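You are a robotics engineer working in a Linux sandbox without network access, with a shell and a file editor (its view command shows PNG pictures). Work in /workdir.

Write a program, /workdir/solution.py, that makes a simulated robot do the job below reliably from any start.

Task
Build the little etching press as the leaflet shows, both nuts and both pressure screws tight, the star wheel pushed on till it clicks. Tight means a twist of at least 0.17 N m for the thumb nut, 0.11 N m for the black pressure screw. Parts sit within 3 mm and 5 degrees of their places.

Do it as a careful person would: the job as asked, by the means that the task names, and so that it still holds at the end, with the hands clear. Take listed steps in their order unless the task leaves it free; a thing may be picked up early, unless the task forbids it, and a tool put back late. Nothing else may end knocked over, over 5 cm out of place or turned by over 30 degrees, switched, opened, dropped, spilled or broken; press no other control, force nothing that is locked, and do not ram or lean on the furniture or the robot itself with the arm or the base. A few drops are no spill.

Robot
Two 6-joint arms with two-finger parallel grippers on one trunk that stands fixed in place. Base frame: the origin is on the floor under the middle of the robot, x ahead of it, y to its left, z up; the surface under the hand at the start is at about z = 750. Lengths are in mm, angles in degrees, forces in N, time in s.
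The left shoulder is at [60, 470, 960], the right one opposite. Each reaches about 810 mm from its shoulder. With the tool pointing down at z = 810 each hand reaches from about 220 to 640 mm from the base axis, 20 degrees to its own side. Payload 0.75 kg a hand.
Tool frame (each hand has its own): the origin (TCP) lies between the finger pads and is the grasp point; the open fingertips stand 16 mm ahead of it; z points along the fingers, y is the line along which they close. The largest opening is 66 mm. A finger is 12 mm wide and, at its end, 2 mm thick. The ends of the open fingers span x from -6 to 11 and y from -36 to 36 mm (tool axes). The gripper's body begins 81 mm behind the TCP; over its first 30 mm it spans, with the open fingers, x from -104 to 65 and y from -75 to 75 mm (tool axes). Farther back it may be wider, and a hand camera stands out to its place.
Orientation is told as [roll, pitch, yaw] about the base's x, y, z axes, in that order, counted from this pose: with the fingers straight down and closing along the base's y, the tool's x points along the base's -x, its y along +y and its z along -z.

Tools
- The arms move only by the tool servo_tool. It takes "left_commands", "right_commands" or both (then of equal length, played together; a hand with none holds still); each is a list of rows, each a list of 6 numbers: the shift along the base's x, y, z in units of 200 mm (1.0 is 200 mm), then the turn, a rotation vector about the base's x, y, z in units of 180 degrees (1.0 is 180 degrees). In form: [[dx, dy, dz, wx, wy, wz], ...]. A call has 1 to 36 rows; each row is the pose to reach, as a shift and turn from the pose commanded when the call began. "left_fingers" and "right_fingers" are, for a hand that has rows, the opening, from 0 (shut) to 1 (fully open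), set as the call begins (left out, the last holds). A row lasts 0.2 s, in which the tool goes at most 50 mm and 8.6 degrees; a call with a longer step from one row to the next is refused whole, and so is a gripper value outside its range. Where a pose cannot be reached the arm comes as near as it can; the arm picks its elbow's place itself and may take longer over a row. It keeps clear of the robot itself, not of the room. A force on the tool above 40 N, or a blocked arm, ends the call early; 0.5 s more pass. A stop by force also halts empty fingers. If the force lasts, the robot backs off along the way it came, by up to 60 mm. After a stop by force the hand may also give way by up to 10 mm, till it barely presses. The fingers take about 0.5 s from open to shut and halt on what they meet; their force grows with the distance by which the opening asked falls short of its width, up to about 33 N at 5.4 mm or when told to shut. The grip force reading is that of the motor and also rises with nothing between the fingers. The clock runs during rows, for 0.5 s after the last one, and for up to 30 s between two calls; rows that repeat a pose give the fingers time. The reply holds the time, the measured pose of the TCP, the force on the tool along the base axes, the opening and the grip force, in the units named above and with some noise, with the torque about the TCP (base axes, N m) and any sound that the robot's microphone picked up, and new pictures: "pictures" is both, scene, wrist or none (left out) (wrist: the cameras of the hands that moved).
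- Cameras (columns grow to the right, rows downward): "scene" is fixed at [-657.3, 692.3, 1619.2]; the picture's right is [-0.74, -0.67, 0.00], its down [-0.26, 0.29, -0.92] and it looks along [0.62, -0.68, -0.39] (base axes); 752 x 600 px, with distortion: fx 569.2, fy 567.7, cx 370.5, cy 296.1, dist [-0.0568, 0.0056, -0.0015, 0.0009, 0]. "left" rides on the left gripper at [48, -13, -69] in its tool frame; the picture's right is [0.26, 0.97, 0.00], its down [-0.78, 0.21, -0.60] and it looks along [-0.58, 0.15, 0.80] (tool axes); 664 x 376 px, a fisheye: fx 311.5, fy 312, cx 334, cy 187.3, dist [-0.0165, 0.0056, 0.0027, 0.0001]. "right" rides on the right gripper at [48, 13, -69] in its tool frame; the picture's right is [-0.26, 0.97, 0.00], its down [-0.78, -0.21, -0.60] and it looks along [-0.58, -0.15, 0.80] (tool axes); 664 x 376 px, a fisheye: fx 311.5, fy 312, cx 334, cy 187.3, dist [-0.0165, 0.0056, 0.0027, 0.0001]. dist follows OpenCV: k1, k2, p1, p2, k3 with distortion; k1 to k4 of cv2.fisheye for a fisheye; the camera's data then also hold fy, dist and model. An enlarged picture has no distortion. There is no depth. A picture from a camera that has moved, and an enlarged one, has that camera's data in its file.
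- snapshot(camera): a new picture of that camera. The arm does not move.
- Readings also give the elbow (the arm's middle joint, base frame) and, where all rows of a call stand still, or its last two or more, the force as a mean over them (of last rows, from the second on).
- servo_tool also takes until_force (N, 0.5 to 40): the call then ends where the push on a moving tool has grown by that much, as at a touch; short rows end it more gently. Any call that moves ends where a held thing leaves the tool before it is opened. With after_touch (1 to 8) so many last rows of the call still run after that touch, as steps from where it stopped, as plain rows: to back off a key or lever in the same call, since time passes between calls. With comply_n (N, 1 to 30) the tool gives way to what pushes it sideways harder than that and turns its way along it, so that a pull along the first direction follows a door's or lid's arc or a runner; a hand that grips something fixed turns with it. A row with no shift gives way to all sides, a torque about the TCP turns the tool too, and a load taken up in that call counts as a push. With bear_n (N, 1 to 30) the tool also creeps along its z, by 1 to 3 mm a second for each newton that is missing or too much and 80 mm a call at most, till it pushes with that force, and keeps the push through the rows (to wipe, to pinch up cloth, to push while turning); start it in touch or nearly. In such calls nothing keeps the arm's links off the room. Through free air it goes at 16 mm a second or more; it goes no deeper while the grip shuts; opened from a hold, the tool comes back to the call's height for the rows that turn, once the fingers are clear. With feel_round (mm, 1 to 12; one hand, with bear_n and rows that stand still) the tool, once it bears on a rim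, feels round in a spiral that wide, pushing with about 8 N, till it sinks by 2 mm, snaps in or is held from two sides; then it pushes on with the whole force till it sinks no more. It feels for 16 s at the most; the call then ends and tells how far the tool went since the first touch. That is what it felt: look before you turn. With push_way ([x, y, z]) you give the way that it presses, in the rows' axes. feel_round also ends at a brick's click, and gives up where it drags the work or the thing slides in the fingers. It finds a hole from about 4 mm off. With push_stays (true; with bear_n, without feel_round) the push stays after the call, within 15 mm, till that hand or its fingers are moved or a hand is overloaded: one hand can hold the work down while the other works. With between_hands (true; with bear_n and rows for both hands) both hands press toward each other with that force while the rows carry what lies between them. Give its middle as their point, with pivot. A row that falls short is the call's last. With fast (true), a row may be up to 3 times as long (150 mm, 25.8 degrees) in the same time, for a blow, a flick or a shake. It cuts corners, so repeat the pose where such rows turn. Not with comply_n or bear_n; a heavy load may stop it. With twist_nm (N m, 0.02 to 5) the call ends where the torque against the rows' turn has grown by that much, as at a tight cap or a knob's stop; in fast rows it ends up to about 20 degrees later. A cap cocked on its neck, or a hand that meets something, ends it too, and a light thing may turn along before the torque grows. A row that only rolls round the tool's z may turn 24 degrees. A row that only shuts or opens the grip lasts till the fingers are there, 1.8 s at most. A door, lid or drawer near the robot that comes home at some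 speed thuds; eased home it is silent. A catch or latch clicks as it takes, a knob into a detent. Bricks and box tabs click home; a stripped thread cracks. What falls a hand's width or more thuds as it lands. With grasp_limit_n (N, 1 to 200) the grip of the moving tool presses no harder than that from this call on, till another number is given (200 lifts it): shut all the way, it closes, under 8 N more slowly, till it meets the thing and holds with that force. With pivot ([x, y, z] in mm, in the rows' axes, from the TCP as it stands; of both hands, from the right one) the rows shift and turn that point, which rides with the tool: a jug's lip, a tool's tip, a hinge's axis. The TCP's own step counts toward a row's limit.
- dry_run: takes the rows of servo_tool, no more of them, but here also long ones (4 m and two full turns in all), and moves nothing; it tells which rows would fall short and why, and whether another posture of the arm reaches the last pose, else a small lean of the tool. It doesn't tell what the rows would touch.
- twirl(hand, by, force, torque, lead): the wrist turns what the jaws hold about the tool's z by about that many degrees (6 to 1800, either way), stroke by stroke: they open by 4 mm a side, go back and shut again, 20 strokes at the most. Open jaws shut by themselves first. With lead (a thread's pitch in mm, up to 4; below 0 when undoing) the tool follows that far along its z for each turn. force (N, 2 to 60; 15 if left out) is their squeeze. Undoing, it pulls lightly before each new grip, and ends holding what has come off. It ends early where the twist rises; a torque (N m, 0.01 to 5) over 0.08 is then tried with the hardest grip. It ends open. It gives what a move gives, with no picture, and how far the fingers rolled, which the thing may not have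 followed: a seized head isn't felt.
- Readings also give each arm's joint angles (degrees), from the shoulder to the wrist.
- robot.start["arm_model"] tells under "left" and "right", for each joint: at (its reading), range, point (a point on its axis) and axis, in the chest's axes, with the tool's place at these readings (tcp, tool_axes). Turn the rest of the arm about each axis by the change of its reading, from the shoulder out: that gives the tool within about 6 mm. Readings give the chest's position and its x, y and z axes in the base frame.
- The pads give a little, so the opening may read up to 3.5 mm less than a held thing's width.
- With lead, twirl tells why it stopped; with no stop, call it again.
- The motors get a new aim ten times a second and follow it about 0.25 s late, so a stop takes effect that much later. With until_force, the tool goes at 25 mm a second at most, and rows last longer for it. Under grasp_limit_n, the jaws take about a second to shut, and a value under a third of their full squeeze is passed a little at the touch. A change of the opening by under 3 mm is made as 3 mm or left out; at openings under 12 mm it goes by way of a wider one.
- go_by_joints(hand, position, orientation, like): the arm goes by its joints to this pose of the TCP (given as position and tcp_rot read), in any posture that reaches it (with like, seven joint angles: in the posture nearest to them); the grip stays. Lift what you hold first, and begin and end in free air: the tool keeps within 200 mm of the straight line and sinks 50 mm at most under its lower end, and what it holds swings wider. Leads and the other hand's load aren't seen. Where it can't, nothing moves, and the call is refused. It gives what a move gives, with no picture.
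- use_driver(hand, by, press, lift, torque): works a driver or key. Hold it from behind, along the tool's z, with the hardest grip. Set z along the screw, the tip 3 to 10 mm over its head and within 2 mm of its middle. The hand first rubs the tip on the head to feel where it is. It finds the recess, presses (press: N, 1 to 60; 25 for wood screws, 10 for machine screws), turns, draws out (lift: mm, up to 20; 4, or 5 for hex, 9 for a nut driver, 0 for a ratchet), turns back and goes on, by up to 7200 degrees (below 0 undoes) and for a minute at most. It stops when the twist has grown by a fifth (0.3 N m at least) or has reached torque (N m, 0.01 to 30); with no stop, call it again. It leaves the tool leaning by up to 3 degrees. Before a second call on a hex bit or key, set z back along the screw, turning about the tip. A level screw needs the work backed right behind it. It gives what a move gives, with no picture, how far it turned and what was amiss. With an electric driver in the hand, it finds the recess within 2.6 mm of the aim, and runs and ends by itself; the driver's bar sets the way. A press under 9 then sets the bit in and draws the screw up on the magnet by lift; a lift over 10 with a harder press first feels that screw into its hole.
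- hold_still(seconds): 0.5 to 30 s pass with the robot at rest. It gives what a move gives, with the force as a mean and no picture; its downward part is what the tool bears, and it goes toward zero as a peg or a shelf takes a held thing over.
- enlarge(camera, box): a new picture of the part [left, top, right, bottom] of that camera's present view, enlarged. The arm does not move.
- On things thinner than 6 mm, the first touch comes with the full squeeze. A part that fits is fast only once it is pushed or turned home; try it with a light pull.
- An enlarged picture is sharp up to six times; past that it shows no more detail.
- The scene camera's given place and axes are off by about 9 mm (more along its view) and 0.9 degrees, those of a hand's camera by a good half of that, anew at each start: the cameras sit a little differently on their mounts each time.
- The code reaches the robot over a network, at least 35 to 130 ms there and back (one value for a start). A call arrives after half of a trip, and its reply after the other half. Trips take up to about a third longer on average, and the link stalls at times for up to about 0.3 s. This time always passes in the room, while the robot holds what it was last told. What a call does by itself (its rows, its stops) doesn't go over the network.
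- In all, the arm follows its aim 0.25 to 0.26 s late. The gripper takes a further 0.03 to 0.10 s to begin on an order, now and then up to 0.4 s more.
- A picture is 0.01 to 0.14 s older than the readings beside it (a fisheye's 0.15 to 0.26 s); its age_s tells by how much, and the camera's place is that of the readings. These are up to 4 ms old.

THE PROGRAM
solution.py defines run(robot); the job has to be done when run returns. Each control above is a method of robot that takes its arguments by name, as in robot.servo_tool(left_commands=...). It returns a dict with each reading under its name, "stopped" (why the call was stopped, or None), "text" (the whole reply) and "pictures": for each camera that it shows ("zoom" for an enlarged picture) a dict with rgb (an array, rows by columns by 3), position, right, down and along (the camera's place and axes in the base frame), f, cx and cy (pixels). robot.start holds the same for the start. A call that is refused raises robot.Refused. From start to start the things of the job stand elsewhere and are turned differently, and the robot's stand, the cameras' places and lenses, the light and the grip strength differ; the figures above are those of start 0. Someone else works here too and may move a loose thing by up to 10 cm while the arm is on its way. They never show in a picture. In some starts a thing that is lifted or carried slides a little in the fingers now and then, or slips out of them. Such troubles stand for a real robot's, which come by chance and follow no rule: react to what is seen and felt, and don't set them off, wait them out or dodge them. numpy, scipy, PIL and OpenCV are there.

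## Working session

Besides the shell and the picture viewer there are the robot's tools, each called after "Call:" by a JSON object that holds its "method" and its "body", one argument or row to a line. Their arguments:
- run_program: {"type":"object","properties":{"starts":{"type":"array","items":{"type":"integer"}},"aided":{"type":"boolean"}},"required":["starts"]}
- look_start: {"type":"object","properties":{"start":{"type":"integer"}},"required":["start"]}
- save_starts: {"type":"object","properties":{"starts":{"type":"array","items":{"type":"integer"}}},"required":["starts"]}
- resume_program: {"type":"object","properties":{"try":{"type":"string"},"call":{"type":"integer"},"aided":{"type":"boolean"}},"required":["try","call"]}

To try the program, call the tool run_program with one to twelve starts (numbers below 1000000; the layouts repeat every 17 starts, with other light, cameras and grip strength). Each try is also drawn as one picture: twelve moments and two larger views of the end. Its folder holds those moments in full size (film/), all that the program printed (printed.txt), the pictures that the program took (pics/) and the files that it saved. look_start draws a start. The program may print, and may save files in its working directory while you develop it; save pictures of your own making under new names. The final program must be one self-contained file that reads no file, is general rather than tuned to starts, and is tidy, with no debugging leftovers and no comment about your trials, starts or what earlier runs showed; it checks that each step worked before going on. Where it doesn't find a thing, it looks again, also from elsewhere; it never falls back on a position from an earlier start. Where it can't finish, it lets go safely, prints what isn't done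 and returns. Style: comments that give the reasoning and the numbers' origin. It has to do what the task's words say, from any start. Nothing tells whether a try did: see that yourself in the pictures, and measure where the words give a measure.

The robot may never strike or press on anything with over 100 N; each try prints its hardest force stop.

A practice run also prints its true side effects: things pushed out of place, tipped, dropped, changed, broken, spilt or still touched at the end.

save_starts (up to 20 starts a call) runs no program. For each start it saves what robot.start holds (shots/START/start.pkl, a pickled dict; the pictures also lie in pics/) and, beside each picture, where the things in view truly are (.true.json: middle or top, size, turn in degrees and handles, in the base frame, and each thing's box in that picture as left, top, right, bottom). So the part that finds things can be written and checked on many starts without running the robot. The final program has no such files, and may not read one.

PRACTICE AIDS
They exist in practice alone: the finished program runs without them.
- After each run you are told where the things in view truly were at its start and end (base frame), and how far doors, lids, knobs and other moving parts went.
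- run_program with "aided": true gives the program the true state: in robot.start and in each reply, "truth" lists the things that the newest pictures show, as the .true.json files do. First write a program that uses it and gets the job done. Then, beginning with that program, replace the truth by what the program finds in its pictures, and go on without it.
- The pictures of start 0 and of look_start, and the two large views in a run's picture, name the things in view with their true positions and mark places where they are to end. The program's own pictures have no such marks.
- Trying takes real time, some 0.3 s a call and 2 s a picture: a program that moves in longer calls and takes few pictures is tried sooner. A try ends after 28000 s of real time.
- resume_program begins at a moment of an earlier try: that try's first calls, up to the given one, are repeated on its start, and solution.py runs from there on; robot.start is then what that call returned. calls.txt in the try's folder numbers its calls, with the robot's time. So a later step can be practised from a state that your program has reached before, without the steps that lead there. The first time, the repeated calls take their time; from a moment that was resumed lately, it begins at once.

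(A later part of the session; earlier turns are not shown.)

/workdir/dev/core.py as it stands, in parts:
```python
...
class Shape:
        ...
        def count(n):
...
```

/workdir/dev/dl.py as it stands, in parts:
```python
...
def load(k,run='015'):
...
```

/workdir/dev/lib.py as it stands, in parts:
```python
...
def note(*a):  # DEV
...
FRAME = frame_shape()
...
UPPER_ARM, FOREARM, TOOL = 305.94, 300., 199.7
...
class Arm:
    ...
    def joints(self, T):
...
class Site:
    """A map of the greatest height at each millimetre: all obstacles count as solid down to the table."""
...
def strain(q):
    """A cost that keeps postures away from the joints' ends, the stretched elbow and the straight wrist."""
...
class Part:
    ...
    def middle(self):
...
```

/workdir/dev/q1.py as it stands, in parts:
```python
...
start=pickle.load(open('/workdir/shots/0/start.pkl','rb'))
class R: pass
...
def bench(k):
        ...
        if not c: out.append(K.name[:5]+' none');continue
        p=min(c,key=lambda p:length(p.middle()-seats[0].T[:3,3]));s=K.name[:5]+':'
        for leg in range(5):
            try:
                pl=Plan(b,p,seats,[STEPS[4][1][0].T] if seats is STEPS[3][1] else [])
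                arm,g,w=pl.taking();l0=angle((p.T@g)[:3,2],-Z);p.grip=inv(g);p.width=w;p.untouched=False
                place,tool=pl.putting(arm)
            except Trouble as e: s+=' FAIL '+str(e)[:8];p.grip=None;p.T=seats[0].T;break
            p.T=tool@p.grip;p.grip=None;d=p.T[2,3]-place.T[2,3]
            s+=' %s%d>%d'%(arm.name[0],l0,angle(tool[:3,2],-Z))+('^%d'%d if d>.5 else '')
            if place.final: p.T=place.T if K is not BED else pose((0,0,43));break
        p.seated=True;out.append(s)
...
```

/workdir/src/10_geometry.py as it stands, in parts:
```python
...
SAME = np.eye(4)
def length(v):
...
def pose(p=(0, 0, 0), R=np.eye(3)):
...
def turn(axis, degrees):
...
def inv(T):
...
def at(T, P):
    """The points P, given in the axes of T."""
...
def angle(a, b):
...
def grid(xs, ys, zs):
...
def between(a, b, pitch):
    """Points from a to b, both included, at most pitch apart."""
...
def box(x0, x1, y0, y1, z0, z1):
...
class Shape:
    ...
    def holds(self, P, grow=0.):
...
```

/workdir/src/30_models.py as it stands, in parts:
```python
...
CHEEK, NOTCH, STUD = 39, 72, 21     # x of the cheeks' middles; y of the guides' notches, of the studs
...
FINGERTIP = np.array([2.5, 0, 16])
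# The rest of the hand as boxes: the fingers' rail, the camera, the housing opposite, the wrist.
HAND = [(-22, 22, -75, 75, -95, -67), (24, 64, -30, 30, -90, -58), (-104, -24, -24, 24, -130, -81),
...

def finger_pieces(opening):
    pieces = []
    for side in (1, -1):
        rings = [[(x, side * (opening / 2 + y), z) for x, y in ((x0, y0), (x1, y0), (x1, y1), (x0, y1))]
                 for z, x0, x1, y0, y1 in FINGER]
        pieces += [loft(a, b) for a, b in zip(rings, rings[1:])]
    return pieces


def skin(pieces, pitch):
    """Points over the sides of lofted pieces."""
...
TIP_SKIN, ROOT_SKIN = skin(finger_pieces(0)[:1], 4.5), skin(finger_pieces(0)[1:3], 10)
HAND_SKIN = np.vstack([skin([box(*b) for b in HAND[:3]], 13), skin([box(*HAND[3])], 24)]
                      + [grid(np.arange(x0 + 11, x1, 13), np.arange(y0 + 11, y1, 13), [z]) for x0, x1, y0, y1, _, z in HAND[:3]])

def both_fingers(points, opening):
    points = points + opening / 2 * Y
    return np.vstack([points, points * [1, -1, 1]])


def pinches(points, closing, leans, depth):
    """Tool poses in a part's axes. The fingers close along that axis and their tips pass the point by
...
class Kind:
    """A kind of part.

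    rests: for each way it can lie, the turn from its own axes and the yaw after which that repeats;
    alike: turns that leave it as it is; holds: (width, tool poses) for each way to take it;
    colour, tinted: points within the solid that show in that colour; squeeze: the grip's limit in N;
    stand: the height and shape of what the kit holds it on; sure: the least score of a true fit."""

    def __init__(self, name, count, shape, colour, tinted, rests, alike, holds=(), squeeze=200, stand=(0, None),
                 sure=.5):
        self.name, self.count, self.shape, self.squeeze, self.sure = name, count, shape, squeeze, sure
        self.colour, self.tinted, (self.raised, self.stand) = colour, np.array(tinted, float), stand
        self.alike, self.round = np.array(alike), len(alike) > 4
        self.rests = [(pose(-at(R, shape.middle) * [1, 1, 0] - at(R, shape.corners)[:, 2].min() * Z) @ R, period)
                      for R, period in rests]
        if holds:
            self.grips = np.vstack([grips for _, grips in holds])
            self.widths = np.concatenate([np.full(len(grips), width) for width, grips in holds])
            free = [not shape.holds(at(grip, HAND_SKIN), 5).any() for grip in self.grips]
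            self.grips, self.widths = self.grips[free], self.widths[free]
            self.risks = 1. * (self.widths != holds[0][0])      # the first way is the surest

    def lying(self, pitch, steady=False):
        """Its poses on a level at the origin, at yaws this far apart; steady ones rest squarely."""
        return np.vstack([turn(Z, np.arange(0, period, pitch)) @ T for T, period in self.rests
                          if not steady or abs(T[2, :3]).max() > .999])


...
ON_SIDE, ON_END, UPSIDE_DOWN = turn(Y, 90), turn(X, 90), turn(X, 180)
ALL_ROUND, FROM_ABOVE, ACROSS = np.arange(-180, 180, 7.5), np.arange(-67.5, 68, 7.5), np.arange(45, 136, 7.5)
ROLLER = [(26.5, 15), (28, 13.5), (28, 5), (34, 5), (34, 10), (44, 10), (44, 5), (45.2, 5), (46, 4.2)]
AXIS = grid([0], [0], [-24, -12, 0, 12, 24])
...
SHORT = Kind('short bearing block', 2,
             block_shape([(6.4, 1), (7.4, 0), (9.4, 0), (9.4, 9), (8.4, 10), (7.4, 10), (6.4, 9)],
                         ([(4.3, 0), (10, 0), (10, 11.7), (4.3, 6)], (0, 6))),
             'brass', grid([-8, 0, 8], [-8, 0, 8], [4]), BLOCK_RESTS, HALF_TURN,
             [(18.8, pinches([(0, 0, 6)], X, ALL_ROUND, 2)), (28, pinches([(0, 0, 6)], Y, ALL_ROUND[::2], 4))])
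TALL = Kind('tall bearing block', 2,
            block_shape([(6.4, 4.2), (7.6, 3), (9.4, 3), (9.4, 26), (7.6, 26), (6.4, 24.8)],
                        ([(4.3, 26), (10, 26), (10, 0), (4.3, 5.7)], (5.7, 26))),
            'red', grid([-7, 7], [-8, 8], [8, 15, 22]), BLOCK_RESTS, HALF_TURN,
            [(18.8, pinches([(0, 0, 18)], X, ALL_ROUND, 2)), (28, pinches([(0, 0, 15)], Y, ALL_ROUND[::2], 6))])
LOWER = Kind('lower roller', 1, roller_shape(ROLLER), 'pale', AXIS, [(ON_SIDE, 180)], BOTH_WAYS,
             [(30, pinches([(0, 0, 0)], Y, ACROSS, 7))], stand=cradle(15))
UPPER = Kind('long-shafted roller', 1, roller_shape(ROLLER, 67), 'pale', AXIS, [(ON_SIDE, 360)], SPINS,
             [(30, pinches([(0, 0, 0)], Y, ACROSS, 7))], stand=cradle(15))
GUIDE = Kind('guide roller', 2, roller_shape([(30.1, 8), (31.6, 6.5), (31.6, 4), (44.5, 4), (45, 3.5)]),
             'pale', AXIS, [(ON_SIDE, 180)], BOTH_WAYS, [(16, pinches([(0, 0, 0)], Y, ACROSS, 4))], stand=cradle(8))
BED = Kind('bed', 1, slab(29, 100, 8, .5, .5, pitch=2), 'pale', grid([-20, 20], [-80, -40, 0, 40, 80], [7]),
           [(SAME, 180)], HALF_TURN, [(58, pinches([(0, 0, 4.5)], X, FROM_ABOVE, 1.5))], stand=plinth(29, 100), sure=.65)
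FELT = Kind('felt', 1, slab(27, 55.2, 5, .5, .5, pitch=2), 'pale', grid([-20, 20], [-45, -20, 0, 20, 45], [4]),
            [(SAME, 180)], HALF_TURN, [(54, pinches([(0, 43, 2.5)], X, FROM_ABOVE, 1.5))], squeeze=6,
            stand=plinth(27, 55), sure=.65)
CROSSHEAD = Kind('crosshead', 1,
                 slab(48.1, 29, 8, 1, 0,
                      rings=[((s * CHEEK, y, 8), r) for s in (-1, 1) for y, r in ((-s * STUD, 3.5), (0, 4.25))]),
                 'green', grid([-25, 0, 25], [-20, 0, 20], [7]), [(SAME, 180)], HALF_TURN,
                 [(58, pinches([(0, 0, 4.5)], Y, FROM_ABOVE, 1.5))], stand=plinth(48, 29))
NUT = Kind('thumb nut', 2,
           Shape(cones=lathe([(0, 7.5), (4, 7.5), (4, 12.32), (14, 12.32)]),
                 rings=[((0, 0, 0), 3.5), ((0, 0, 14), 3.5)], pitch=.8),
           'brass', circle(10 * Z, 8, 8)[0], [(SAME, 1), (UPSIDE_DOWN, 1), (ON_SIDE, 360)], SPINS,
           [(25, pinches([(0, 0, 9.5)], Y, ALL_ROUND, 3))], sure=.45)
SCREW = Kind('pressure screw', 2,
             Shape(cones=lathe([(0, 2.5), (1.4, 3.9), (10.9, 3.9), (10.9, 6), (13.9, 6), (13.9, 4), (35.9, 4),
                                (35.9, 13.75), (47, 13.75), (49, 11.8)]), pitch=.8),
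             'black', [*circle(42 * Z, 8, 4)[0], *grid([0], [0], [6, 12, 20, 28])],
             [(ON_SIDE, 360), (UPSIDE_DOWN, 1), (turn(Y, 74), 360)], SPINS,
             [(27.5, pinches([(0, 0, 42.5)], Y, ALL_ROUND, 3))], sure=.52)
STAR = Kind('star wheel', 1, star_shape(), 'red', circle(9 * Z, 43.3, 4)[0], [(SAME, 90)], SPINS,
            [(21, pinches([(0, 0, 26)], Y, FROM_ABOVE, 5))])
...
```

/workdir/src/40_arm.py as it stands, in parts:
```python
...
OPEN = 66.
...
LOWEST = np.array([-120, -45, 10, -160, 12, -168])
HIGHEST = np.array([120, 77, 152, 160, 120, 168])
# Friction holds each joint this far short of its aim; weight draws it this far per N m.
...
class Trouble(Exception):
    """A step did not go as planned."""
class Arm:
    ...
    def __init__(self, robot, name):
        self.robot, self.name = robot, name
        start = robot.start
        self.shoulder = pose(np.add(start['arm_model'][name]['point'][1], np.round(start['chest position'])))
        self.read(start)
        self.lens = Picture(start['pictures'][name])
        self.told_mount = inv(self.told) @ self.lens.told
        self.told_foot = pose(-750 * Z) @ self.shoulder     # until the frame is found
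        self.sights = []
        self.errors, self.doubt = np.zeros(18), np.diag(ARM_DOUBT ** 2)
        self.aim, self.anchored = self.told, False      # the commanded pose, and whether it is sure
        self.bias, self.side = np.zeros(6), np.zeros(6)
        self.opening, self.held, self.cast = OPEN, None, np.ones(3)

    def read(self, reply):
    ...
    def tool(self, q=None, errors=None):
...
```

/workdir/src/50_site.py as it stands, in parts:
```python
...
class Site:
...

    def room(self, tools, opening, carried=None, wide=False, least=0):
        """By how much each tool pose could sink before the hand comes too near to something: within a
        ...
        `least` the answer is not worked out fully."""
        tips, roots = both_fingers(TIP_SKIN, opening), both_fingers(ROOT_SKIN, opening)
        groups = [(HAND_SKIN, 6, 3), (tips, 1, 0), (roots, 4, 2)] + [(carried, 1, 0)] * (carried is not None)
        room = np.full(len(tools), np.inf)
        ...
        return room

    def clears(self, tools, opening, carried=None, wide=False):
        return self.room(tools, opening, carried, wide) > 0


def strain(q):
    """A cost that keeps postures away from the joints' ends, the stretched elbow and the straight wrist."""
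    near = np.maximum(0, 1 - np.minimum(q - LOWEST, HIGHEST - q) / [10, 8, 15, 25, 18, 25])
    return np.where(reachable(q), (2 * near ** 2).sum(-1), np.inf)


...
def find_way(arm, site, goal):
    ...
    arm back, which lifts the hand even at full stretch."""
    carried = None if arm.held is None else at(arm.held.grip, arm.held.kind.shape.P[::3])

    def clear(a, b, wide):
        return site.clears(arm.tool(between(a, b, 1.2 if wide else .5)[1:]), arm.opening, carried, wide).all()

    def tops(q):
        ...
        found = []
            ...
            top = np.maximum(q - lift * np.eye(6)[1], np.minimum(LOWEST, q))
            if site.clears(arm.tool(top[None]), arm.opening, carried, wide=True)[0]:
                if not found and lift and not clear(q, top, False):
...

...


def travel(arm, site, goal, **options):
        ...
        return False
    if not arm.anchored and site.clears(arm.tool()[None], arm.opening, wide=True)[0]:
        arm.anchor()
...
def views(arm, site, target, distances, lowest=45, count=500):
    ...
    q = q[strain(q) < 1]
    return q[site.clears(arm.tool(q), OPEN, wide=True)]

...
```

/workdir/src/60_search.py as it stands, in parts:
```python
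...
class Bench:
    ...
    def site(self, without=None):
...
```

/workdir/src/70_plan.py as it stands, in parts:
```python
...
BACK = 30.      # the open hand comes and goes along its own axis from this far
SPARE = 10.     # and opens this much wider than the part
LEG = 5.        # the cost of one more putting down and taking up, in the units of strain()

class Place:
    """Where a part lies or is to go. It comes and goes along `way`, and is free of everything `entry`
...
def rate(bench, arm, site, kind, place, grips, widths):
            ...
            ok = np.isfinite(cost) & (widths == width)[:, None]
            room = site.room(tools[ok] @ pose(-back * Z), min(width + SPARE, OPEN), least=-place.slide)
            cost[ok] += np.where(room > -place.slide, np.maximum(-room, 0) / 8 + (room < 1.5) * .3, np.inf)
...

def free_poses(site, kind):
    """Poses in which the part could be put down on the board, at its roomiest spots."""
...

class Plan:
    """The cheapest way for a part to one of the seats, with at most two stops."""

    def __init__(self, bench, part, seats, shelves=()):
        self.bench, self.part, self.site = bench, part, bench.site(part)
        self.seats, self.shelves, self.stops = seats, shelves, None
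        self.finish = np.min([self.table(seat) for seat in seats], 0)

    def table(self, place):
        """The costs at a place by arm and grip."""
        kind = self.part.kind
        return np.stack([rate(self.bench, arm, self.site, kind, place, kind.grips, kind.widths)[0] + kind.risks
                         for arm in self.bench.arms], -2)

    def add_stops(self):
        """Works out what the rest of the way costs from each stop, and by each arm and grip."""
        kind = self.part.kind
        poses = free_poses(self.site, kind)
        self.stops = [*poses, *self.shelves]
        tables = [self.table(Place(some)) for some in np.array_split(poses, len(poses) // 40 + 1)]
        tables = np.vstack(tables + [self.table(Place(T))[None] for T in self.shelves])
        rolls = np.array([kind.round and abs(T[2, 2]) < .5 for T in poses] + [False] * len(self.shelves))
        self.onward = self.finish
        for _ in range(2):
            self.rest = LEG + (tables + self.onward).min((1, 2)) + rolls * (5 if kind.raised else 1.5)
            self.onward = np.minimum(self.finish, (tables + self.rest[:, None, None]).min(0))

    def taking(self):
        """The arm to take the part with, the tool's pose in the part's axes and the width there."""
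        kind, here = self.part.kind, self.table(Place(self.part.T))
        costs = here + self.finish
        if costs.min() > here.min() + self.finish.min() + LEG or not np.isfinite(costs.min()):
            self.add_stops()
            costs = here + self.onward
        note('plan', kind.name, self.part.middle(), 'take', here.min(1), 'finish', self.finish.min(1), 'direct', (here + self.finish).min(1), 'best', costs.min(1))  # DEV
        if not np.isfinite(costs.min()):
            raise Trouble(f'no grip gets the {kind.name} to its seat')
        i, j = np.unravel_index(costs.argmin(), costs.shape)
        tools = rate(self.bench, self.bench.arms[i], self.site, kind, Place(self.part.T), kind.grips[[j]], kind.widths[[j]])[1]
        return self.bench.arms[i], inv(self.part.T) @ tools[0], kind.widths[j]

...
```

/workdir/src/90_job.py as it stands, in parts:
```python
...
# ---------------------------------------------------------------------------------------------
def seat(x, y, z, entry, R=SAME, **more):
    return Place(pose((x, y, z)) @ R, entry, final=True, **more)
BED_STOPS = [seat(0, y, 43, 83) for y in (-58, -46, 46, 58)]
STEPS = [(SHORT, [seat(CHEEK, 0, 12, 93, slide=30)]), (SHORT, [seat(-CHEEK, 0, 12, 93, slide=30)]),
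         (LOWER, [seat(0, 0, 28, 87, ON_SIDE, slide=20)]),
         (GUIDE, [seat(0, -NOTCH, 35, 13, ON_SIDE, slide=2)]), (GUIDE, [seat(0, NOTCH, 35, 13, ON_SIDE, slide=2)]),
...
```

```bash
cd /workdir; python - <<'E'
import re
def sub(f,a,b,n=1):
    s=open(f).read(); assert s.count(a)>=1,(f,a); open(f,'w').write(s.replace(a,b) if n==0 else s.replace(a,b,n))
f='src/30_models.py'
s=open(f).read()
a=s.index("# The rest of the hand as boxes");b=s.index("def finger_pieces")
s=s[:a]+"\n\n"+s[b:]
a=s.index("HAND_SKIN = ");b=s.index("def both_fingers")
s=s[:a]+'''

def hand_skin(x, y, z):
    """Points over the rest of the hand: the fingers' rail, the housing beside it, the camera at x, y, z
    and the wrist."""
    boxes = [(-22, 22, -75, 75, -95, -67), (-104, -24, -23, 23, -130, -81), (x - 16, x + 17, y - 16, y + 16, z - 20, z + 11)]
    fronts = [grid(np.arange(x0 + 11, x1, 13), np.arange(y0 + 11, y1, 13), [z1]) for x0, x1, y0, y1, _, z1 in boxes]
    return np.vstack([skin([box(*b) for b in boxes], 13), *fronts, skin([box(-35, 35, -35, 35, -230, -95)], 24)])


'''+s[b:]
s=s.replace("""            free = [not shape.holds(at(grip, HAND_SKIN), 5).any() for grip in self.grips]""",
"""            free = [not shape.holds(P, 8).any() for P in at(self.grips, hand_skin(48, 0, -69))]""")
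s=s.replace("pinches([(0, 0, 0)], Y, ACROSS, 7)","pinches([(0, 0, 0)], Y, ACROSS, 6)")
open(f,'w').write(s)
f='src/40_arm.py'
sub(f,"        self.told_foot = pose(-750 * Z)","        self.skin = hand_skin(*self.told_mount[:3, 3])\n        self.told_foot = pose(-750 * Z)")
f='src/50_site.py'
sub(f,"def room(self, tools, opening, carried=None, wide=False, least=0):","def room(self, arm, tools, opening, carried=None, wide=False, least=0):")
sub(f,"(HAND_SKIN, 6, 3)","(arm.skin, 6, 3)")
sub(f,"""    def clears(self, tools, opening, carried=None, wide=False):
        return self.room(tools, opening, carried, wide) > 0""","""    def clears(self, arm, q, wide):
        \"\"\"Which postures keep the hand clear, with its present opening and load.\"\"\"
        carried = arm.held and at(arm.held.grip, arm.held.kind.shape.P[::3])
        return self.room(arm, arm.tool(q), arm.opening, carried, wide) > 0""")
sub(f,"""    carried = None if arm.held is None else at(arm.held.grip, arm.held.kind.shape.P[::3])

    def clear(a, b, wide):
        return site.clears(arm.tool(between(a, b, 1.2 if wide else .5)[1:]), arm.opening, carried, wide).all()""",
"""    def clear(a, b, wide):
        return site.clears(arm, between(a, b, 1.2 if wide else .5)[1:], wide).all()""")
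sub(f,"site.clears(arm.tool(top[None]), arm.opening, carried, wide=True)[0]","site.clears(arm, top[None], True)[0]")
sub(f,"site.clears(arm.tool()[None], arm.opening, wide=True)[0]","site.clears(arm, arm.q[None], True)[0]")
sub(f,"site.clears(arm.tool(q), OPEN, wide=True)","site.clears(arm, q, True)")
sub(f,"HAND_SKIN","arm.skin",0)
sub('src/60_search.py',"HAND_SKIN","arm.skin",0)
sub('src/70_plan.py',"site.room(tools","site.room(arm, tools")
sub('src/90_job.py',"slide=30","slide=34",0)
sub('src/90_job.py',"slide=20","slide=34",0)
sub('src/90_job.py',"slide=6","slide=10",0)
E
cd dev; python build.py lib;(python q1.py 0 1 2 3 4 5  > /tmp/b.txt 2>&1 & python q1.py 7 9 11 14 16 >/tmp/c.txt 2>&1; wait; cat /tmp/b.txt /tmp/c.txt)
```

```text
0 (555, -100) 8s short: l7>7 r45>45^12 | short: l0>0 r37>37^14 | lower: r36>49^35 | guide: l7>7 r14>21 | guide: l22>36 | bed: l29>29 r29>29 | felt: r14>14 | long-: r7>16 | tall : l0>0 r37>37 | tall : r7>7 | cross: r14>14 | thumb: r22>22 | thumb: r14>14 | press: r44>45 | press: r45>45 | star : r44>45
1 (555, 50) 6s short: FAIL no grip  | short: l22>22^31 | lower: l0>29^18 | guide: l0>14 r22>26 | guide: l0>14 | bed: l22>22 | felt: l22>22 | long-: r14>46^5 | tall : l22>22 l52>52 | tall : r45>45 | cross: r0>0 l29>29 | thumb: l37>37 | thumb: l14>14 | press: r37>52 | press: r45>45 | star : r45>46
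2 (455, 100) 2s short: l37>37^14 | short: l0>0^30 | lower: l0>14^22 | guide: l29>33 | guide: l0>14 | bed: l0>0 | felt: l14>14 | long-: r14>33^2 | tall : l0>0 | tall : r29>29 | cross: r0>0 l0>0 | thumb: l7>7 | thumb: r37>37 | press: r46>45 | press: r37>52 | star : r45>46
3 (455, -100) 7s short: l0>0 r45>45^12 | short: l0>0 l45>45^11 | lower: r29>30^17 | guide: r49>36 | guide: l7>16^0 | bed: l29>29 | felt: r14>14 | long-: r0>0 | tall : r7>7 | tall : r7>7 | cross: r0>0 | thumb: r0>0 | thumb: r0>0 | press: r16>82 | press: r44>45 | star : r45>45
4 (505, -150) 4s short: r45>45^12 | short: l0>0 r37>37^14 | lower: r29>29^17 | guide: r46>21 | guide: l29>41 | bed: l14>14 r0>0 | felt: r14>14 | long-: r0>0 | tall : r37>37 | tall : r0>0 | cross: r0>0 | thumb: r0>0 | thumb: r0>0 | press: r45>45 | press: r45>44 | star : r44>45
5 (555, 0) 12s short: FAIL no grip  | short: l45>45^11 | lower: l7>30^31 | guide: l0>0 r37>39 | guide: l7>16^0 | bed: l29>29 | felt: l37>37 | long-: r14>33^2 | tall : FAIL no grip  | tall : r29>59 r29>29 | cross: r45>45 | thumb: r37>37 | thumb: r29>29 | press: r14>14 l45>44 | press: r16>82 | star : r45>45
7 (455, 0) 8s short: l22>22 l37>37^14 | short: l7>7^32 | lower: l0>14^22 | guide: l0>0 r22>26 | guide: l0>14 | bed: l0>0 | felt: l14>14 | long-: r0>14 | tall : r22>22 | tall : r7>7 | cross: r22>22 | thumb: r14>14 | thumb: r14>14 | press: r22>67 | press: r30>82 | star : r44>45
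9 (505, 150) 5s short: l0>0^30 | short: l0>0^30 | lower: l0>14^22 | guide: l22>26 | guide: l0>14 | bed: l0>0 | felt: l14>14 | long-: l21>21^2 | tall : l7>7 | tall : l0>0 | cross: r0>0 l7>7 | thumb: l7>7 | thumb: r39>52 | press: l30>82 | press: r45>45 l44>44 | star : r45>60
11 (455, 150) 2s short: l37>37^14 | short: l0>0^30 | lower: l0>14^22 | guide: l7>16 | guide: l0>14 | bed: l0>0 | felt: l14>14 | long-: l15>0 | tall : l0>0 | tall : l0>0 | cross: r7>7 l0>0 | thumb: r45>45 | thumb: r44>44 | press: r29>59 | press: r29>59 | star : r45>52
14 (455, 50) 1s short: l45>45^11 | short: l7>7^32 | lower: l0>14^22 | guide: l45>46^1 | guide: l0>14 | bed: l0>0 | felt: l14>14 | long-: r0>29^0 | tall : l22>22 | tall : r22>22 | cross: r37>37 | thumb: r29>29 | thumb: r22>22 | press: r14>75 | press: r45>45 | star : r45>45
16 (555, 0) 6s short: FAIL no grip  | short: l45>45^11 | lower: l7>30^31 | guide: l0>0 r37>39 | guide: l7>16^0 | bed: l29>29 | felt: l37>37 | long-: r14>33^2 | tall : FAIL no grip  | tall : r29>29 | cross: r45>45 | thumb: r37>37 | thumb: r29>29 | press: r44>45 | press: r37>52 | star : r45>45
```

```bash
cd /workdir/dev; python - <<'E'
from q1 import *
b=bench(5);site=Site([(FRAME,SAME)]);arm=b.arms[0];print(arm.told_foot[:3,3])
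L=np.arange(45,98,7.5)
for name,z,pz in(('tall',75.3,18),('short',12,6),('short+20',32,6),('short+40',52,6),('short hover',119,6)):
  print(name)
  for cam in(0,1):
    T=pose((39,0,z))@pinches([(0,0,pz)],X,-L,2)[cam::2]
    q=arm.joints(T);w=length(T[:,:3,3]-TOOL*T[:,:3,2]-arm.told_foot[:3,3])
    print(w.round(),site.room(arm,T,29,least=-200).round(),q[4].round(),strain(q))
E
```

```text
[-495.  470.  195.]
tall
[625. 614. 606. 600. 597. 598. 601. 606.] [ 64.  52.  40.  20.   9.  -2. -12. -24.] [-26.  85.  19. -80.  61.  98.] [inf inf inf inf inf inf inf inf]
[623. 613. 605. 600. 597. 598. 601. 608.] [ 58.  62.  51.  33.  17.   2. -42. -69.] [-26.  85.  19. -81.  61. -81.] [inf inf inf inf inf inf inf inf]
short
[623. 615. 610. 607. 608. 611. 617. 627.] [-12. -23. -35. -55. -67. -78. -88. -99.] [0. 0. 0. 0. 0. 0.] [inf inf inf inf inf inf inf inf]
[622. 614. 609. 607. 608. 612. 619. 628.] [ -18.  -13.  -25.  -42.  -58.  -73. -117. -145.] [0. 0. 0. 0. 0. 0.] [inf inf inf inf inf inf inf inf]
short+20
[623. 614. 608. 604. 604. 607. 612. 620.] [  8.  -3. -15. -35. -47. -58. -68. -79.] [-26.  95.   9. -80.  61.  98.] [inf inf inf inf inf inf inf inf]
[621. 613. 607. 604. 604. 607. 613. 622.] [   2.    7.   -5.  -22.  -38.  -53.  -97. -125.] [-26.  96.   9. -80.  61. -82.] [inf inf inf inf inf inf inf inf]
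short+40
[623. 613. 606. 602. 601. 603. 607. 615.] [ 28.  17.   5. -15. -27. -38. -48. -59.] [-26.  90.  15. -81.  61.  99.] [inf inf inf inf inf inf inf inf]
[621. 612. 606. 602. 601. 603. 609. 616.] [  22.   27.   15.   -2.  -18.  -33.  -77. -105.] [-26.  91.  14. -81.  61. -80.] [inf inf inf inf inf inf inf inf]
short hover
[628. 617. 607. 600. 596. 595. 596. 601.] [95. 84. 72. 52. 40. 29. 19.  8.] [-26.  81.  21. -79.  62.  95.] [inf inf inf inf inf inf inf inf]
[626. 615. 606. 599. 595. 595. 597. 602.] [ 89.  94.  82.  65.  49.  34. -10. -38.] [-26.  81.  21. -79.  62. -84.] [inf inf inf inf inf inf inf inf]
```

```bash
cd /workdir/dev; python - <<'E'
from q1 import *
m=R.start['arm_model']['left']
for k in m: print(k,m[k])
b=bench(0);print(b.arms[0].q,R.start['left_joint angles'])
E
sed -n 1,60p g3.py | cut -c1-220; sed -n 1,40p kin.py | cut -c1-200
```

```text
at [61.01, 20.48, 0.0, 63.21, 0.05, 97.53, 60.73]
range [[-175.0, 175.0], [-104.0, 70.0], [0.0, 0.0], [2.0, 178.0], [-175.0, 175.0], [-105.0, 126.0], [-175.0, 175.0]]
point [[60.0, 470.0, -48.0], [60.0, 470.0, 0.0], [60.0, 470.0, 0.0], [137.9, 329.4, 260.2], [234.2, 155.5, 282.2], [282.4, 68.5, 293.1], [281.3, 70.5, 188.4]]
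axis [[0.0, 0.0, -1.0], [0.8747, 0.4846, 0.0], [0.0, 0.0, 0.0], [0.8747, 0.4846, 0.0], [-0.4817, 0.8694, -0.1098], [0.8748, 0.4845, -0.0008], [0.0111, -0.0183, 0.9998]]
slides [False, False, False, False, False, False, False]
tcp [280.3, 72.2, 93.4]
tool_axes [[-0.9999, 0.0042, 0.0103], [0.0044, 0.9998, 0.0183], [-0.0103, 0.0183, -0.9998]]
[-61.02  31.65  52.09  -0.03  97.43 -60.72] [61.0, 20.5, 0.0, 63.2, 0.0, 97.5, 60.7]
import g2
from g2 import *
f0=g2.fingers
def fingers(w,xa,xb,yi,yo,xa1,xb1,yi1,yo1,hx,hz,ha,hb,like=None): return f0(w,xa,xb,yi,yo,xa1,xb1,yi1,yo1,xa1,xb1,hx,hz,ha,hb,like)
g2.fingers=fingers
GP={'xa': -2.0, 'xb': 8.0, 'yi': -0.14, 'yo': 1.29, 'xa1': -15.35, 'xb1': 16, 'yi1': 3.57, 'yo1': 17.26, 'hx': 1.63, 'hz': -1.55, 'ha': -5.17, 'hb': 5.5}
Ts=[];obs=[];sig=[]
for h,o in(('left',(-5.25,2.49,6.05)),('right',(0,0,2.36))):
    for f in(10,6,3):
        l=L['%s%dz'%(h,f)];pic=Picture(l[2]);obs.append((len(Ts),pic,l[3][h+'_grip_width']))
    Ts.append(inv(pic.read)@tool(l[3],h)@pose(o));sig.append([4,4,4,.3,.3,.3])
for k in(0,1,2,5,6,9,10):
    l=L['H%dz'%k];pic=Picture(l[2]);T=inv(pic.read)@tool(l[3],'right');w=l[3]['right_grip_width'];S=fingers(w,**GP)
    r=max([fit(S,T@pose((a,b,5)),[pic],[6,6,6,1,1,1],[12,8,6,4,3]) for a in(-8,-4,0,4,8) for b in(-8,-4,0,4,8)],key=lambda r:r[1])
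    obs.append((len(Ts),pic,w));Ts.append(r[0]);sig.append([8,8,8,1,1,1]);print(k,r[1],as_step(inv(T)@r[0]))
par=fit_multi(GP,Ts,obs,[k for k in GP if k not in('xa',)],(8,8,6,6,4,4,3,3,2),1,sig)
S=fingers(65.9,**par);R=[]
for s in range(17):
    st=pickle.load(open(f'../shots/{s}/start.pkl','rb'))
    for h in('left','right'):
        pic=Picture(st['pictures'][h]);T=inv(pic.read)@tool(st,h)
        r=max([fit(S,T@pose((a,b,c)),[pic],[6,6,6,.3,.3,.3],[12,8,6,4,3,2],prior=T) for a in(-4,4) for b in(-4,4) for c in(-2,6)],key=lambda r:r[1])
        R.append(np.r_[r[1],as_step(inv(T)@r[0])[:3],inv(T)[:3,3]])
R=np.array(R);print(R[:8]);print(R[0::2].mean(0),R[0::2].std(0));print(R[1::2].mean(0),R[1::2].std(0))
from core import *
DOWN=np.diag([-1.,1,-1])
def tool(r,h): return pose(r[h+'_position'],Rotation.from_euler('xyz',r[h+'_tcp_rot'],degrees=True).as_matrix()@DOWN)
L1,L2,L3=305.94,300.,199.7
def ry(a): c,s=np.cos(np.radians(a)),np.sin(np.radians(a));return np.array([[c,0,s],[0,1,0],[-s,0,c]])
def rz(a): c,s=np.cos(np.radians(a)),np.sin(np.radians(a));return np.array([[c,-s,0],[s,c,0],[0,0,1]])
def chain(S,q):
    R0=rz(q[0]);R1=R0@ry(q[1]);E=S+R1[:,2]*L1;R2=R1@ry(q[2]);W=E+R2[:,2]*L2;R3=R2@rz(q[3]);R4=R3@ry(q[4]);R=R4@rz(q[5])
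    return pose(W+R[:,2]*L3,R),np.array([S,S,E,W,W,W]),np.array([Z,R0[:,1],R0[:,1],R2[:,2],R3[:,1],R[:,2]])
def fk(S,q): return chain(S,q)[0]
def ik(S,T):
    d=T[:3,3]-T[:3,2]*L3-S;r=np.linalg.norm(d);c=(r*r-L1*L1-L2*L2)/(2*L1*L2)
    if c>1: return None
    e=np.arccos(c);a=np.degrees(np.arctan2(d[1],d[0]));b=np.degrees(np.arccos(d[2]/r)-np.arctan2(L2*np.sin(e),L1+L2*c));e=np.degrees(e)
    M=(rz(a)@ry(b+e)).T@T[:3,:3]
    return np.r_[a,b,e,np.degrees([np.arctan2(M[1,2],M[0,2]),np.arccos(M[2,2]),np.arctan2(M[2,1],-M[2,0])])]
SH={'left':np.array([60,470,960.]),'right':np.array([60,-470,960.])}
def okq(q): return q is not None and q[1]<78 and 15<q[2]<140 and abs(q[3])<150 and 15<q[4]<120 and abs(q[5])<165
def rows_of(T0,Ts): return [list((T[:3,3]-T0[:3,3])/200)+list(Rotation.from_matrix(T[:3,:3]@T0[:3,:3].T).as_rotvec()/np.pi) for T in Ts]
```

```bash
cd /workdir; python - <<'E'
import re
def sub(f,a,b,n=1):
    s=open(f).read(); assert s.count(a)>=1,(f,a); open(f,'w').write(s.replace(a,b) if n==0 else s.replace(a,b,n))
f='src/30_models.py'
sub(f,"""            self.widths = np.concatenate([np.full(len(grips), width) for width, grips in holds])
""","""            self.widths, self.risks = np.vstack([[(w, 1.5 * k)] * len(grips) for k, (w, grips) in enumerate(holds)]).T
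""")
sub(f,"""            self.grips, self.widths = self.grips[free], self.widths[free]
            self.risks = 1. * (self.widths != holds[0][0])      # the first way is the surest
""","""            self.grips, self.widths, self.risks = self.grips[free], self.widths[free], self.risks[free]
""")
sub(f,"holds: (width, tool poses) for each way to take it;","holds: (width, tool poses) for each way to take it, surest first;")
sub(f,"(28, pinches([(0, 0, 6)], Y, ALL_ROUND[::2], 4))])","(28, pinches([(0, 0, 6)], Y, ALL_ROUND[::2], 4)),\n              (28, pinches([(-8.3, 0, 5.2)], Y, ON_FLANGE, 0))])")
sub(f,"(28, pinches([(0, 0, 15)], Y, ALL_ROUND[::2], 6))])","(28, pinches([(0, 0, 15)], Y, ALL_ROUND[::2], 6)),\n             (28, pinches([(-8.3, 0, 17)], Y, ON_FLANGE, 0))])")
sub(f,"ROLLER = [(26.5","ON_FLANGE = np.arange(-56, -39, 2)      # a block taken by one flange lets the hand lean toward a far slot\nROLLER = [(26.5")
f='src/40_arm.py'
sub(f,"HIGHEST = np.array([120, 77,","HIGHEST = np.array([120, 79,")
sub('src/50_site.py',"[10, 8, 15, 25, 18, 25]","[10, 9, 15, 25, 18, 25]")
f='src/70_plan.py'
s=open(f).read()
a=s.index("class Place:");b=s.index("def free_poses")
s=s[:a]+'''class Places:
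    """Poses at which a part may be taken or let go, with a cost for each. It comes and goes along
    `way`, and is free of everything `entry` mm out. For a seat, `home` is where it is to end."""

    def __init__(self, poses, entry=12., costs=0., way=Z, home=None):
        self.poses, self.way, self.home = np.reshape(poses, (-1, 4, 4)), way, home
        self.out = np.outer(np.broadcast_to(entry, len(self.poses)) + 14, way)
        self.costs = np.broadcast_to(costs, len(self.poses))


def rate(bench, arm, site, kind, places, grips, widths):
    """By place and grip (a tool pose in the part's axes): the cost, and the tool's pose."""
    tools = places.poses[:, None, None] @ kind.alike @ grips[:, None]
    lean, tilt = angle(tools[..., :3, 2], -Z), abs(angle(tools[..., :3, 1], Z) - 90)
    cost = (lean / 60) ** 2 + (tilt / (25 if places.home is None else 45)) ** 2 + places.costs[:, None, None]
    index = np.argwhere((lean < 88) & (tilt < 58))
    i, j, k = index.T
    T, sums = tools[i, j, k], cost[i, j, k]
    q = arm.joints(T)
    sums += strain(q)
    for out, back in ((1, 0), (.5, 0), (0, BACK)):
        ok = np.isfinite(sums)
        other = arm.joints(pose(out * places.out[i[ok]]) @ T[ok] @ pose(-back * Z))
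        sums[ok] += np.where(abs(other - q[ok]).max(-1) < 70, .3 * strain(other), np.inf)
    for width in np.unique(widths):
        for back in (0, 8, 18, BACK):
            ok = np.isfinite(sums) & (widths[j] == width)
            room = site.room(arm, T[ok] @ pose(-back * Z), min(width + SPARE, OPEN))
            sums[ok] += np.where(room > 0, .3 * (room < 1.5), np.inf)
    for culprit, failed in bench.failures:
        if culprit is arm:
            apart = length(T[:, :3, 3] - failed[:3, 3]) / 40 + length(T[:, :3, :3] - failed[:3, :3]).sum(-1)
            sums += 2.5 * np.exp(-apart ** 2)
    cost[:] = np.inf
    cost[i, j, k] = sums
    i, j = np.indices(cost.shape[:2])
    return cost.min(2), tools[i, j, cost.argmin(2)]


'''+s[b:]
a=s.index("class Plan:")
s=s[:a]+'''class Plan:
    """The cheapest way for a part to one of the seats, with at most two stops."""

    def __init__(self, bench, part, seats, shelves=()):
        self.bench, self.part, self.site = bench, part, bench.site(part)
        self.seats, self.shelves, self.stops = seats, shelves, None
        self.finish = np.vstack([self.table(seat) for seat in seats]).min(0)

    def table(self, places):
        """The costs by place, arm and grip."""
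        kind = self.part.kind
        return np.stack([rate(self.bench, arm, self.site, kind, places, kind.grips, kind.widths)[0] + kind.risks
                         for arm in self.bench.arms], 1)

    def add_stops(self):
        """Works out what the rest of the way costs from each stop, and by each arm and grip."""
        kind = self.part.kind
        poses = free_poses(self.site, kind)
        rolls = kind.round * (abs(poses[:, 2, 2]) < .5) * (5 if kind.raised else 1.5)
        poses, rolls = np.array([*poses, *self.shelves]), np.r_[rolls, [0] * len(self.shelves)]
        tables = np.vstack([self.table(Places(some)) for some in np.array_split(poses, len(poses) // 40 + 1)])
        self.onward = self.finish
        for _ in range(2):
            rest = LEG + rolls + (tables + self.onward).min((1, 2))
            self.onward = np.minimum(self.finish, (tables + rest[:, None, None]).min(0))
        self.stops = Places(poses, costs=np.minimum(rest, 99))      # a useless stop still frees the hand

    def taking(self):
        """The arm to take the part with, the tool's pose in the part's axes and the width there."""
        kind, here = self.part.kind, Places(self.part.T)
        first = self.table(here)[0]
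        costs = first + self.finish
        if not costs.min() < first.min() + self.finish.min() + LEG:
            self.add_stops()
            costs = first + self.onward
        note('plan', kind.name, self.part.middle(), 'take', first.min(1), 'finish', self.finish.min(1), 'direct', (first + self.finish).min(1), 'best', costs.min(1))  # DEV
        if not np.isfinite(costs.min()):
            raise Trouble(f'no grip gets the {kind.name} to its seat')
        i, j = np.unravel_index(costs.argmin(), costs.shape)
        arm = self.bench.arms[i]
        tool = rate(self.bench, arm, self.site, kind, here, kind.grips[[j]], kind.widths[[j]])[1][0, 0]
        return arm, inv(self.part.T) @ tool, kind.widths[j]

    def putting(self, arm):
        """Where to put the part, as it really sits in the hand: the places, which of them, the tool's pose."""
        part = self.part

        def best(places):
            costs, tools = rate(self.bench, arm, self.site, part.kind, places, inv(part.grip)[None], np.r_[part.width])
            return costs.min(), places, costs.argmin(), tools[costs.argmin(), 0]

        options = [best(seat) for seat in self.seats]
        if self.stops is None and min(option[0] for option in options) > self.finish.min() + 2 * LEG:
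            self.add_stops()
        if self.stops is not None:
            options.append(best(self.stops))
        cost, places, i, tool = min(options, key=lambda option: option[0])
        note('put', [round(float(o[0]), 1) for o in options], places.home is not None, places.poses[i][:3, 3], 'lean', angle(tool[:3, 2], -Z))  # DEV
        if not np.isfinite(cost):
            raise Trouble(f'there is no place for the {part.kind.name} as it is held')
        return places, i, tool
'''
open(f,'w').write(s)
f='src/90_job.py'
s=open(f).read()
a=s.index("def seat(")
s=s[:a]+'''def seat(x, y, z, entry, R=SAME, slide=0, way=Z):
    """Where the hand cannot follow a part to the bottom of its slot, the part may slide the last
    `slide` mm by itself; the less the better. In the slot's very mouth it may also be a little askew,
    which lends the arm a centimetre of reach."""
    home = pose((x, y, z)) @ R
    choices = [(h, 0, 0) for h in np.linspace(slide, 0, int(slide / 2) + 1)]
    if slide > entry - 10:
        choices += grid(np.arange(slide, slide - 7, -2), [-3, 0, 3], [-1.2, 0, 1.2])
    h, roll, yaw = np.array(choices, float).T
    poses = pose(np.outer(h, Z) + (x, y, z)) @ turn(X, roll) @ turn(Z, yaw) @ R
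    return Places(poses, entry - h, h / 8 + abs(roll) / 4 + abs(yaw), way, home)


BED_STOPS = [seat(0, y, 43, 83) for y in (-58, -46, 46, 58)]
STEPS = [(SHORT, [seat(CHEEK, 0, 12, 93, slide=89)]), (SHORT, [seat(-CHEEK, 0, 12, 93, slide=89)]),
         (LOWER, [seat(0, 0, 28, 87, ON_SIDE, 40)]),
         (GUIDE, [seat(0, -NOTCH, 35, 13, ON_SIDE, 2)]), (GUIDE, [seat(0, NOTCH, 35, 13, ON_SIDE, 2)]),
         (BED, BED_STOPS), (FELT, [seat(0, 0, 51, 75)]), (UPPER, [seat(0, 0, 71, 44, ON_SIDE, 10)]),
         (TALL, [seat(CHEEK, 0, 75.3, 30, slide=22)]), (TALL, [seat(-CHEEK, 0, 75.3, 30, slide=22)]),
         (CROSSHEAD, [seat(0, 0, 105, 21, slide=2)]),
         (NUT, [seat(CHEEK, -STUD, 113, 13)]), (NUT, [seat(-CHEEK, STUD, 113, 13)]),
         (SCREW, [seat(CHEEK, 0, 101.3, 24)]), (SCREW, [seat(-CHEEK, 0, 101.3, 24)]),
         (STAR, [seat(-48, 0, 71, 20, turn(Y, -90), way=-X)])]
'''
open(f,'w').write(s)
f='dev/q1.py'
sub(f,"seats[0].T","seats[0].home",0);sub(f,"[1][0].T","[1][0].home");sub(f,"place,tool=pl","place,i,tool=pl");sub(f,"-place.T[2,3]","-place.home[2,3] if place.home is not None else 0")
sub(f,"if place.final: p.T=place.T","if place.home is not None: p.T=place.home");sub(f,"s+=' %s%d>%d'%(arm.name[0],","s+=' %s%d>%d'%(arm.name[0]+'*'*int(w==28),")
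E
cd dev; python build.py lib;(python q1.py 0 1 2 3  > /tmp/b.txt 2>&1 & python q1.py 5 9 16 >/tmp/c.txt 2>&1; wait; cat /tmp/b.txt /tmp/c.txt); grep -h "^[0-9]*| \(left\|right\)" ../runs/015_*/notes.txt
```

```text
0 (555, -100) 13s short: l0>0 r44>44^14 | short: l0>0 r37>37^16 | lower: r45>16^34 | guide: l7>7 r14>21 | guide: l22>36 | bed: l29>29 r29>29 | felt: r14>14 | long-: r7>16 | tall : r0>0 r37>37 | tall : r7>7 | cross: r14>14 | thumb: r22>22 | thumb: r14>14 | press: r44>45 | press: r45>45 | star : r44>45
1 (555, 50) 5s short: l45>45^42 | short: l22>22^34 | lower: l0>29^22 | guide: l0>14 r22>26 | guide: l0>14 | bed: l22>22 | felt: l22>22 | long-: r14>46^8 | tall : l22>22 l52>52 | tall : r45>45 | cross: r0>0 l29>29 | thumb: l37>37 | thumb: l14>14 | press: r37>52 | press: r45>45 | star : r45>46
2 (455, 100) 3s short: l37>37^16 | short: l0>0^32 | lower: l0>14^24 | guide: l22>26 | guide: l0>14 | bed: l0>0 | felt: l14>14 | long-: r14>33^4 | tall : l0>0 | tall : r29>29 | cross: r0>0 l0>0 | thumb: l7>7 | thumb: r37>37 | press: r46>45 | press: r37>52 | star : r45>46
3 (455, -100) 6s short: l0>0 r45>45^14 | short: l29>29^36 | lower: r29>14^24 | guide: r46>21 | guide: l0>30 | bed: l29>29 | felt: r14>14 | long-: r0>0 | tall : r7>7 | tall : r7>7 | cross: r0>0 | thumb: r0>0 | thumb: r0>0 | press: r16>82 | press: r44>45 | star : r45>45
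5 (555, 0) 9s short: l*50>50^89 | short: l45>45^14 | lower: l14>33^38 | guide: l0>0 r37>39 | guide: l0>30 | bed: l29>29 | felt: l37>37 | long-: r14>33^4 | tall : r*45>46^15 | tall : r*43>45^13 | cross: r45>45 | thumb: r37>37 | thumb: r29>29 | press: r14>14 l45>44 | press: r16>82 | star : r45>45
9 (505, 150) 7s short: l0>0^32 | short: l0>0^32 | lower: l0>14^24 | guide: l22>26 | guide: l0>14 | bed: l0>0 | felt: l14>14 | long-: l16>7 | tall : l7>7 | tall : l0>0 | cross: r0>0 l7>7 | thumb: l7>7 | thumb: r39>52 | press: l30>82 | press: r45>45 l44>44 | star : r52>46
16 (555, 0) 3s short: l*52>52^89 | short: l45>45^14 | lower: l14>33^38 | guide: l0>0 r37>39 | guide: l0>30 | bed: l29>29 | felt: l37>37 | long-: r14>33^4 | tall : r*52>52^18 | tall : r29>29 | cross: r45>45 | thumb: r37>37 | thumb: r29>29 | press: r44>45 | press: r37>52 | star : r45>45
4| right 52.2 9 [  7.     5.21 -10.31   0.2    0.21  -0.28  -0.    -0.1   -0.12   0.62   1.16  -0.69   1.61  -1.01  -4.12  -0.33  -0.07  -0.1 ]
7| left 115.6 9 [ 14.92 -15.28  -9.68  -0.25  -0.18   0.17   0.     0.18   0.09  -0.5    2.25  -0.24   3.95  -1.44   9.4    0.65   0.32   0.18]
3| right 58.9 9 [ 16.23  -4.17 -10.37   0.43  -0.48  -0.64  -0.     0.68  -0.26   2.     1.31  -3.01   3.58  -3.9   -6.54  -0.37  -0.22  -0.3 ]
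6| left 114.5 9 [  8.11   4.71 -10.94  -0.31   0.03   0.96   0.     0.09  -0.19  -2.68  -0.34   0.29   5.33   0.89  -4.37   0.29   0.19   0.06]
3| right 53.1 9 [-16.22  -1.41  -9.96   0.02   0.13   0.72   0.    -0.13   0.02  -2.1   -0.4    0.2    1.     1.84   3.74  -0.6    0.18   0.13]
6| left 113.9 9 [  3.77  -1.11 -10.62  -0.26   0.24   0.9    0.    -0.16  -0.21  -2.55   1.31   2.44   1.84   3.95   4.82  -0.01   0.03   0.06]
3| right 67.2 9 [-3.11  7.5  -8.82 -0.14  0.04  0.84  0.    0.08 -0.07 -2.62 -0.62  3.2   1.03  0.77 -1.91 -0.05  0.17  0.2 ]
7| left 139.7 9 [-14.29 -12.65 -11.22   0.04   0.93  -1.44  -0.    -0.32  -0.82   4.58   1.4   -2.1    3.17  -3.15   4.06   0.02   0.21   0.05]
3| right 54.6 9 [-16.05 -21.    -8.32   0.12  -0.4    0.17   0.     0.66  -0.14  -0.48  -2.28  -2.94  -0.53  -0.7    7.1    0.05  -0.18  -0.21]
6| left 103.7 9 [13.99 17.73 -9.87 -0.35 -0.11  1.39  0.   -0.03  0.22 -4.08 -0.54 -0.5  -9.81 -6.36  2.57 -0.03 -0.39 -0.15]
4| right 47.1 9 [  6.85 -12.72  -9.83   0.29   0.41  -0.53  -0.    -0.09  -0.47   1.69  -0.89  -1.11  -0.92   2.76  -6.03  -0.2   -0.    -0.02]
7| left 107.6 9 [ 2.12 -7.16 -9.8  -0.04 -0.24 -0.14 -0.    0.32 -0.05  0.7   0.05 -0.46  4.1  -4.59 -3.56 -0.28 -0.15 -0.19]
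```

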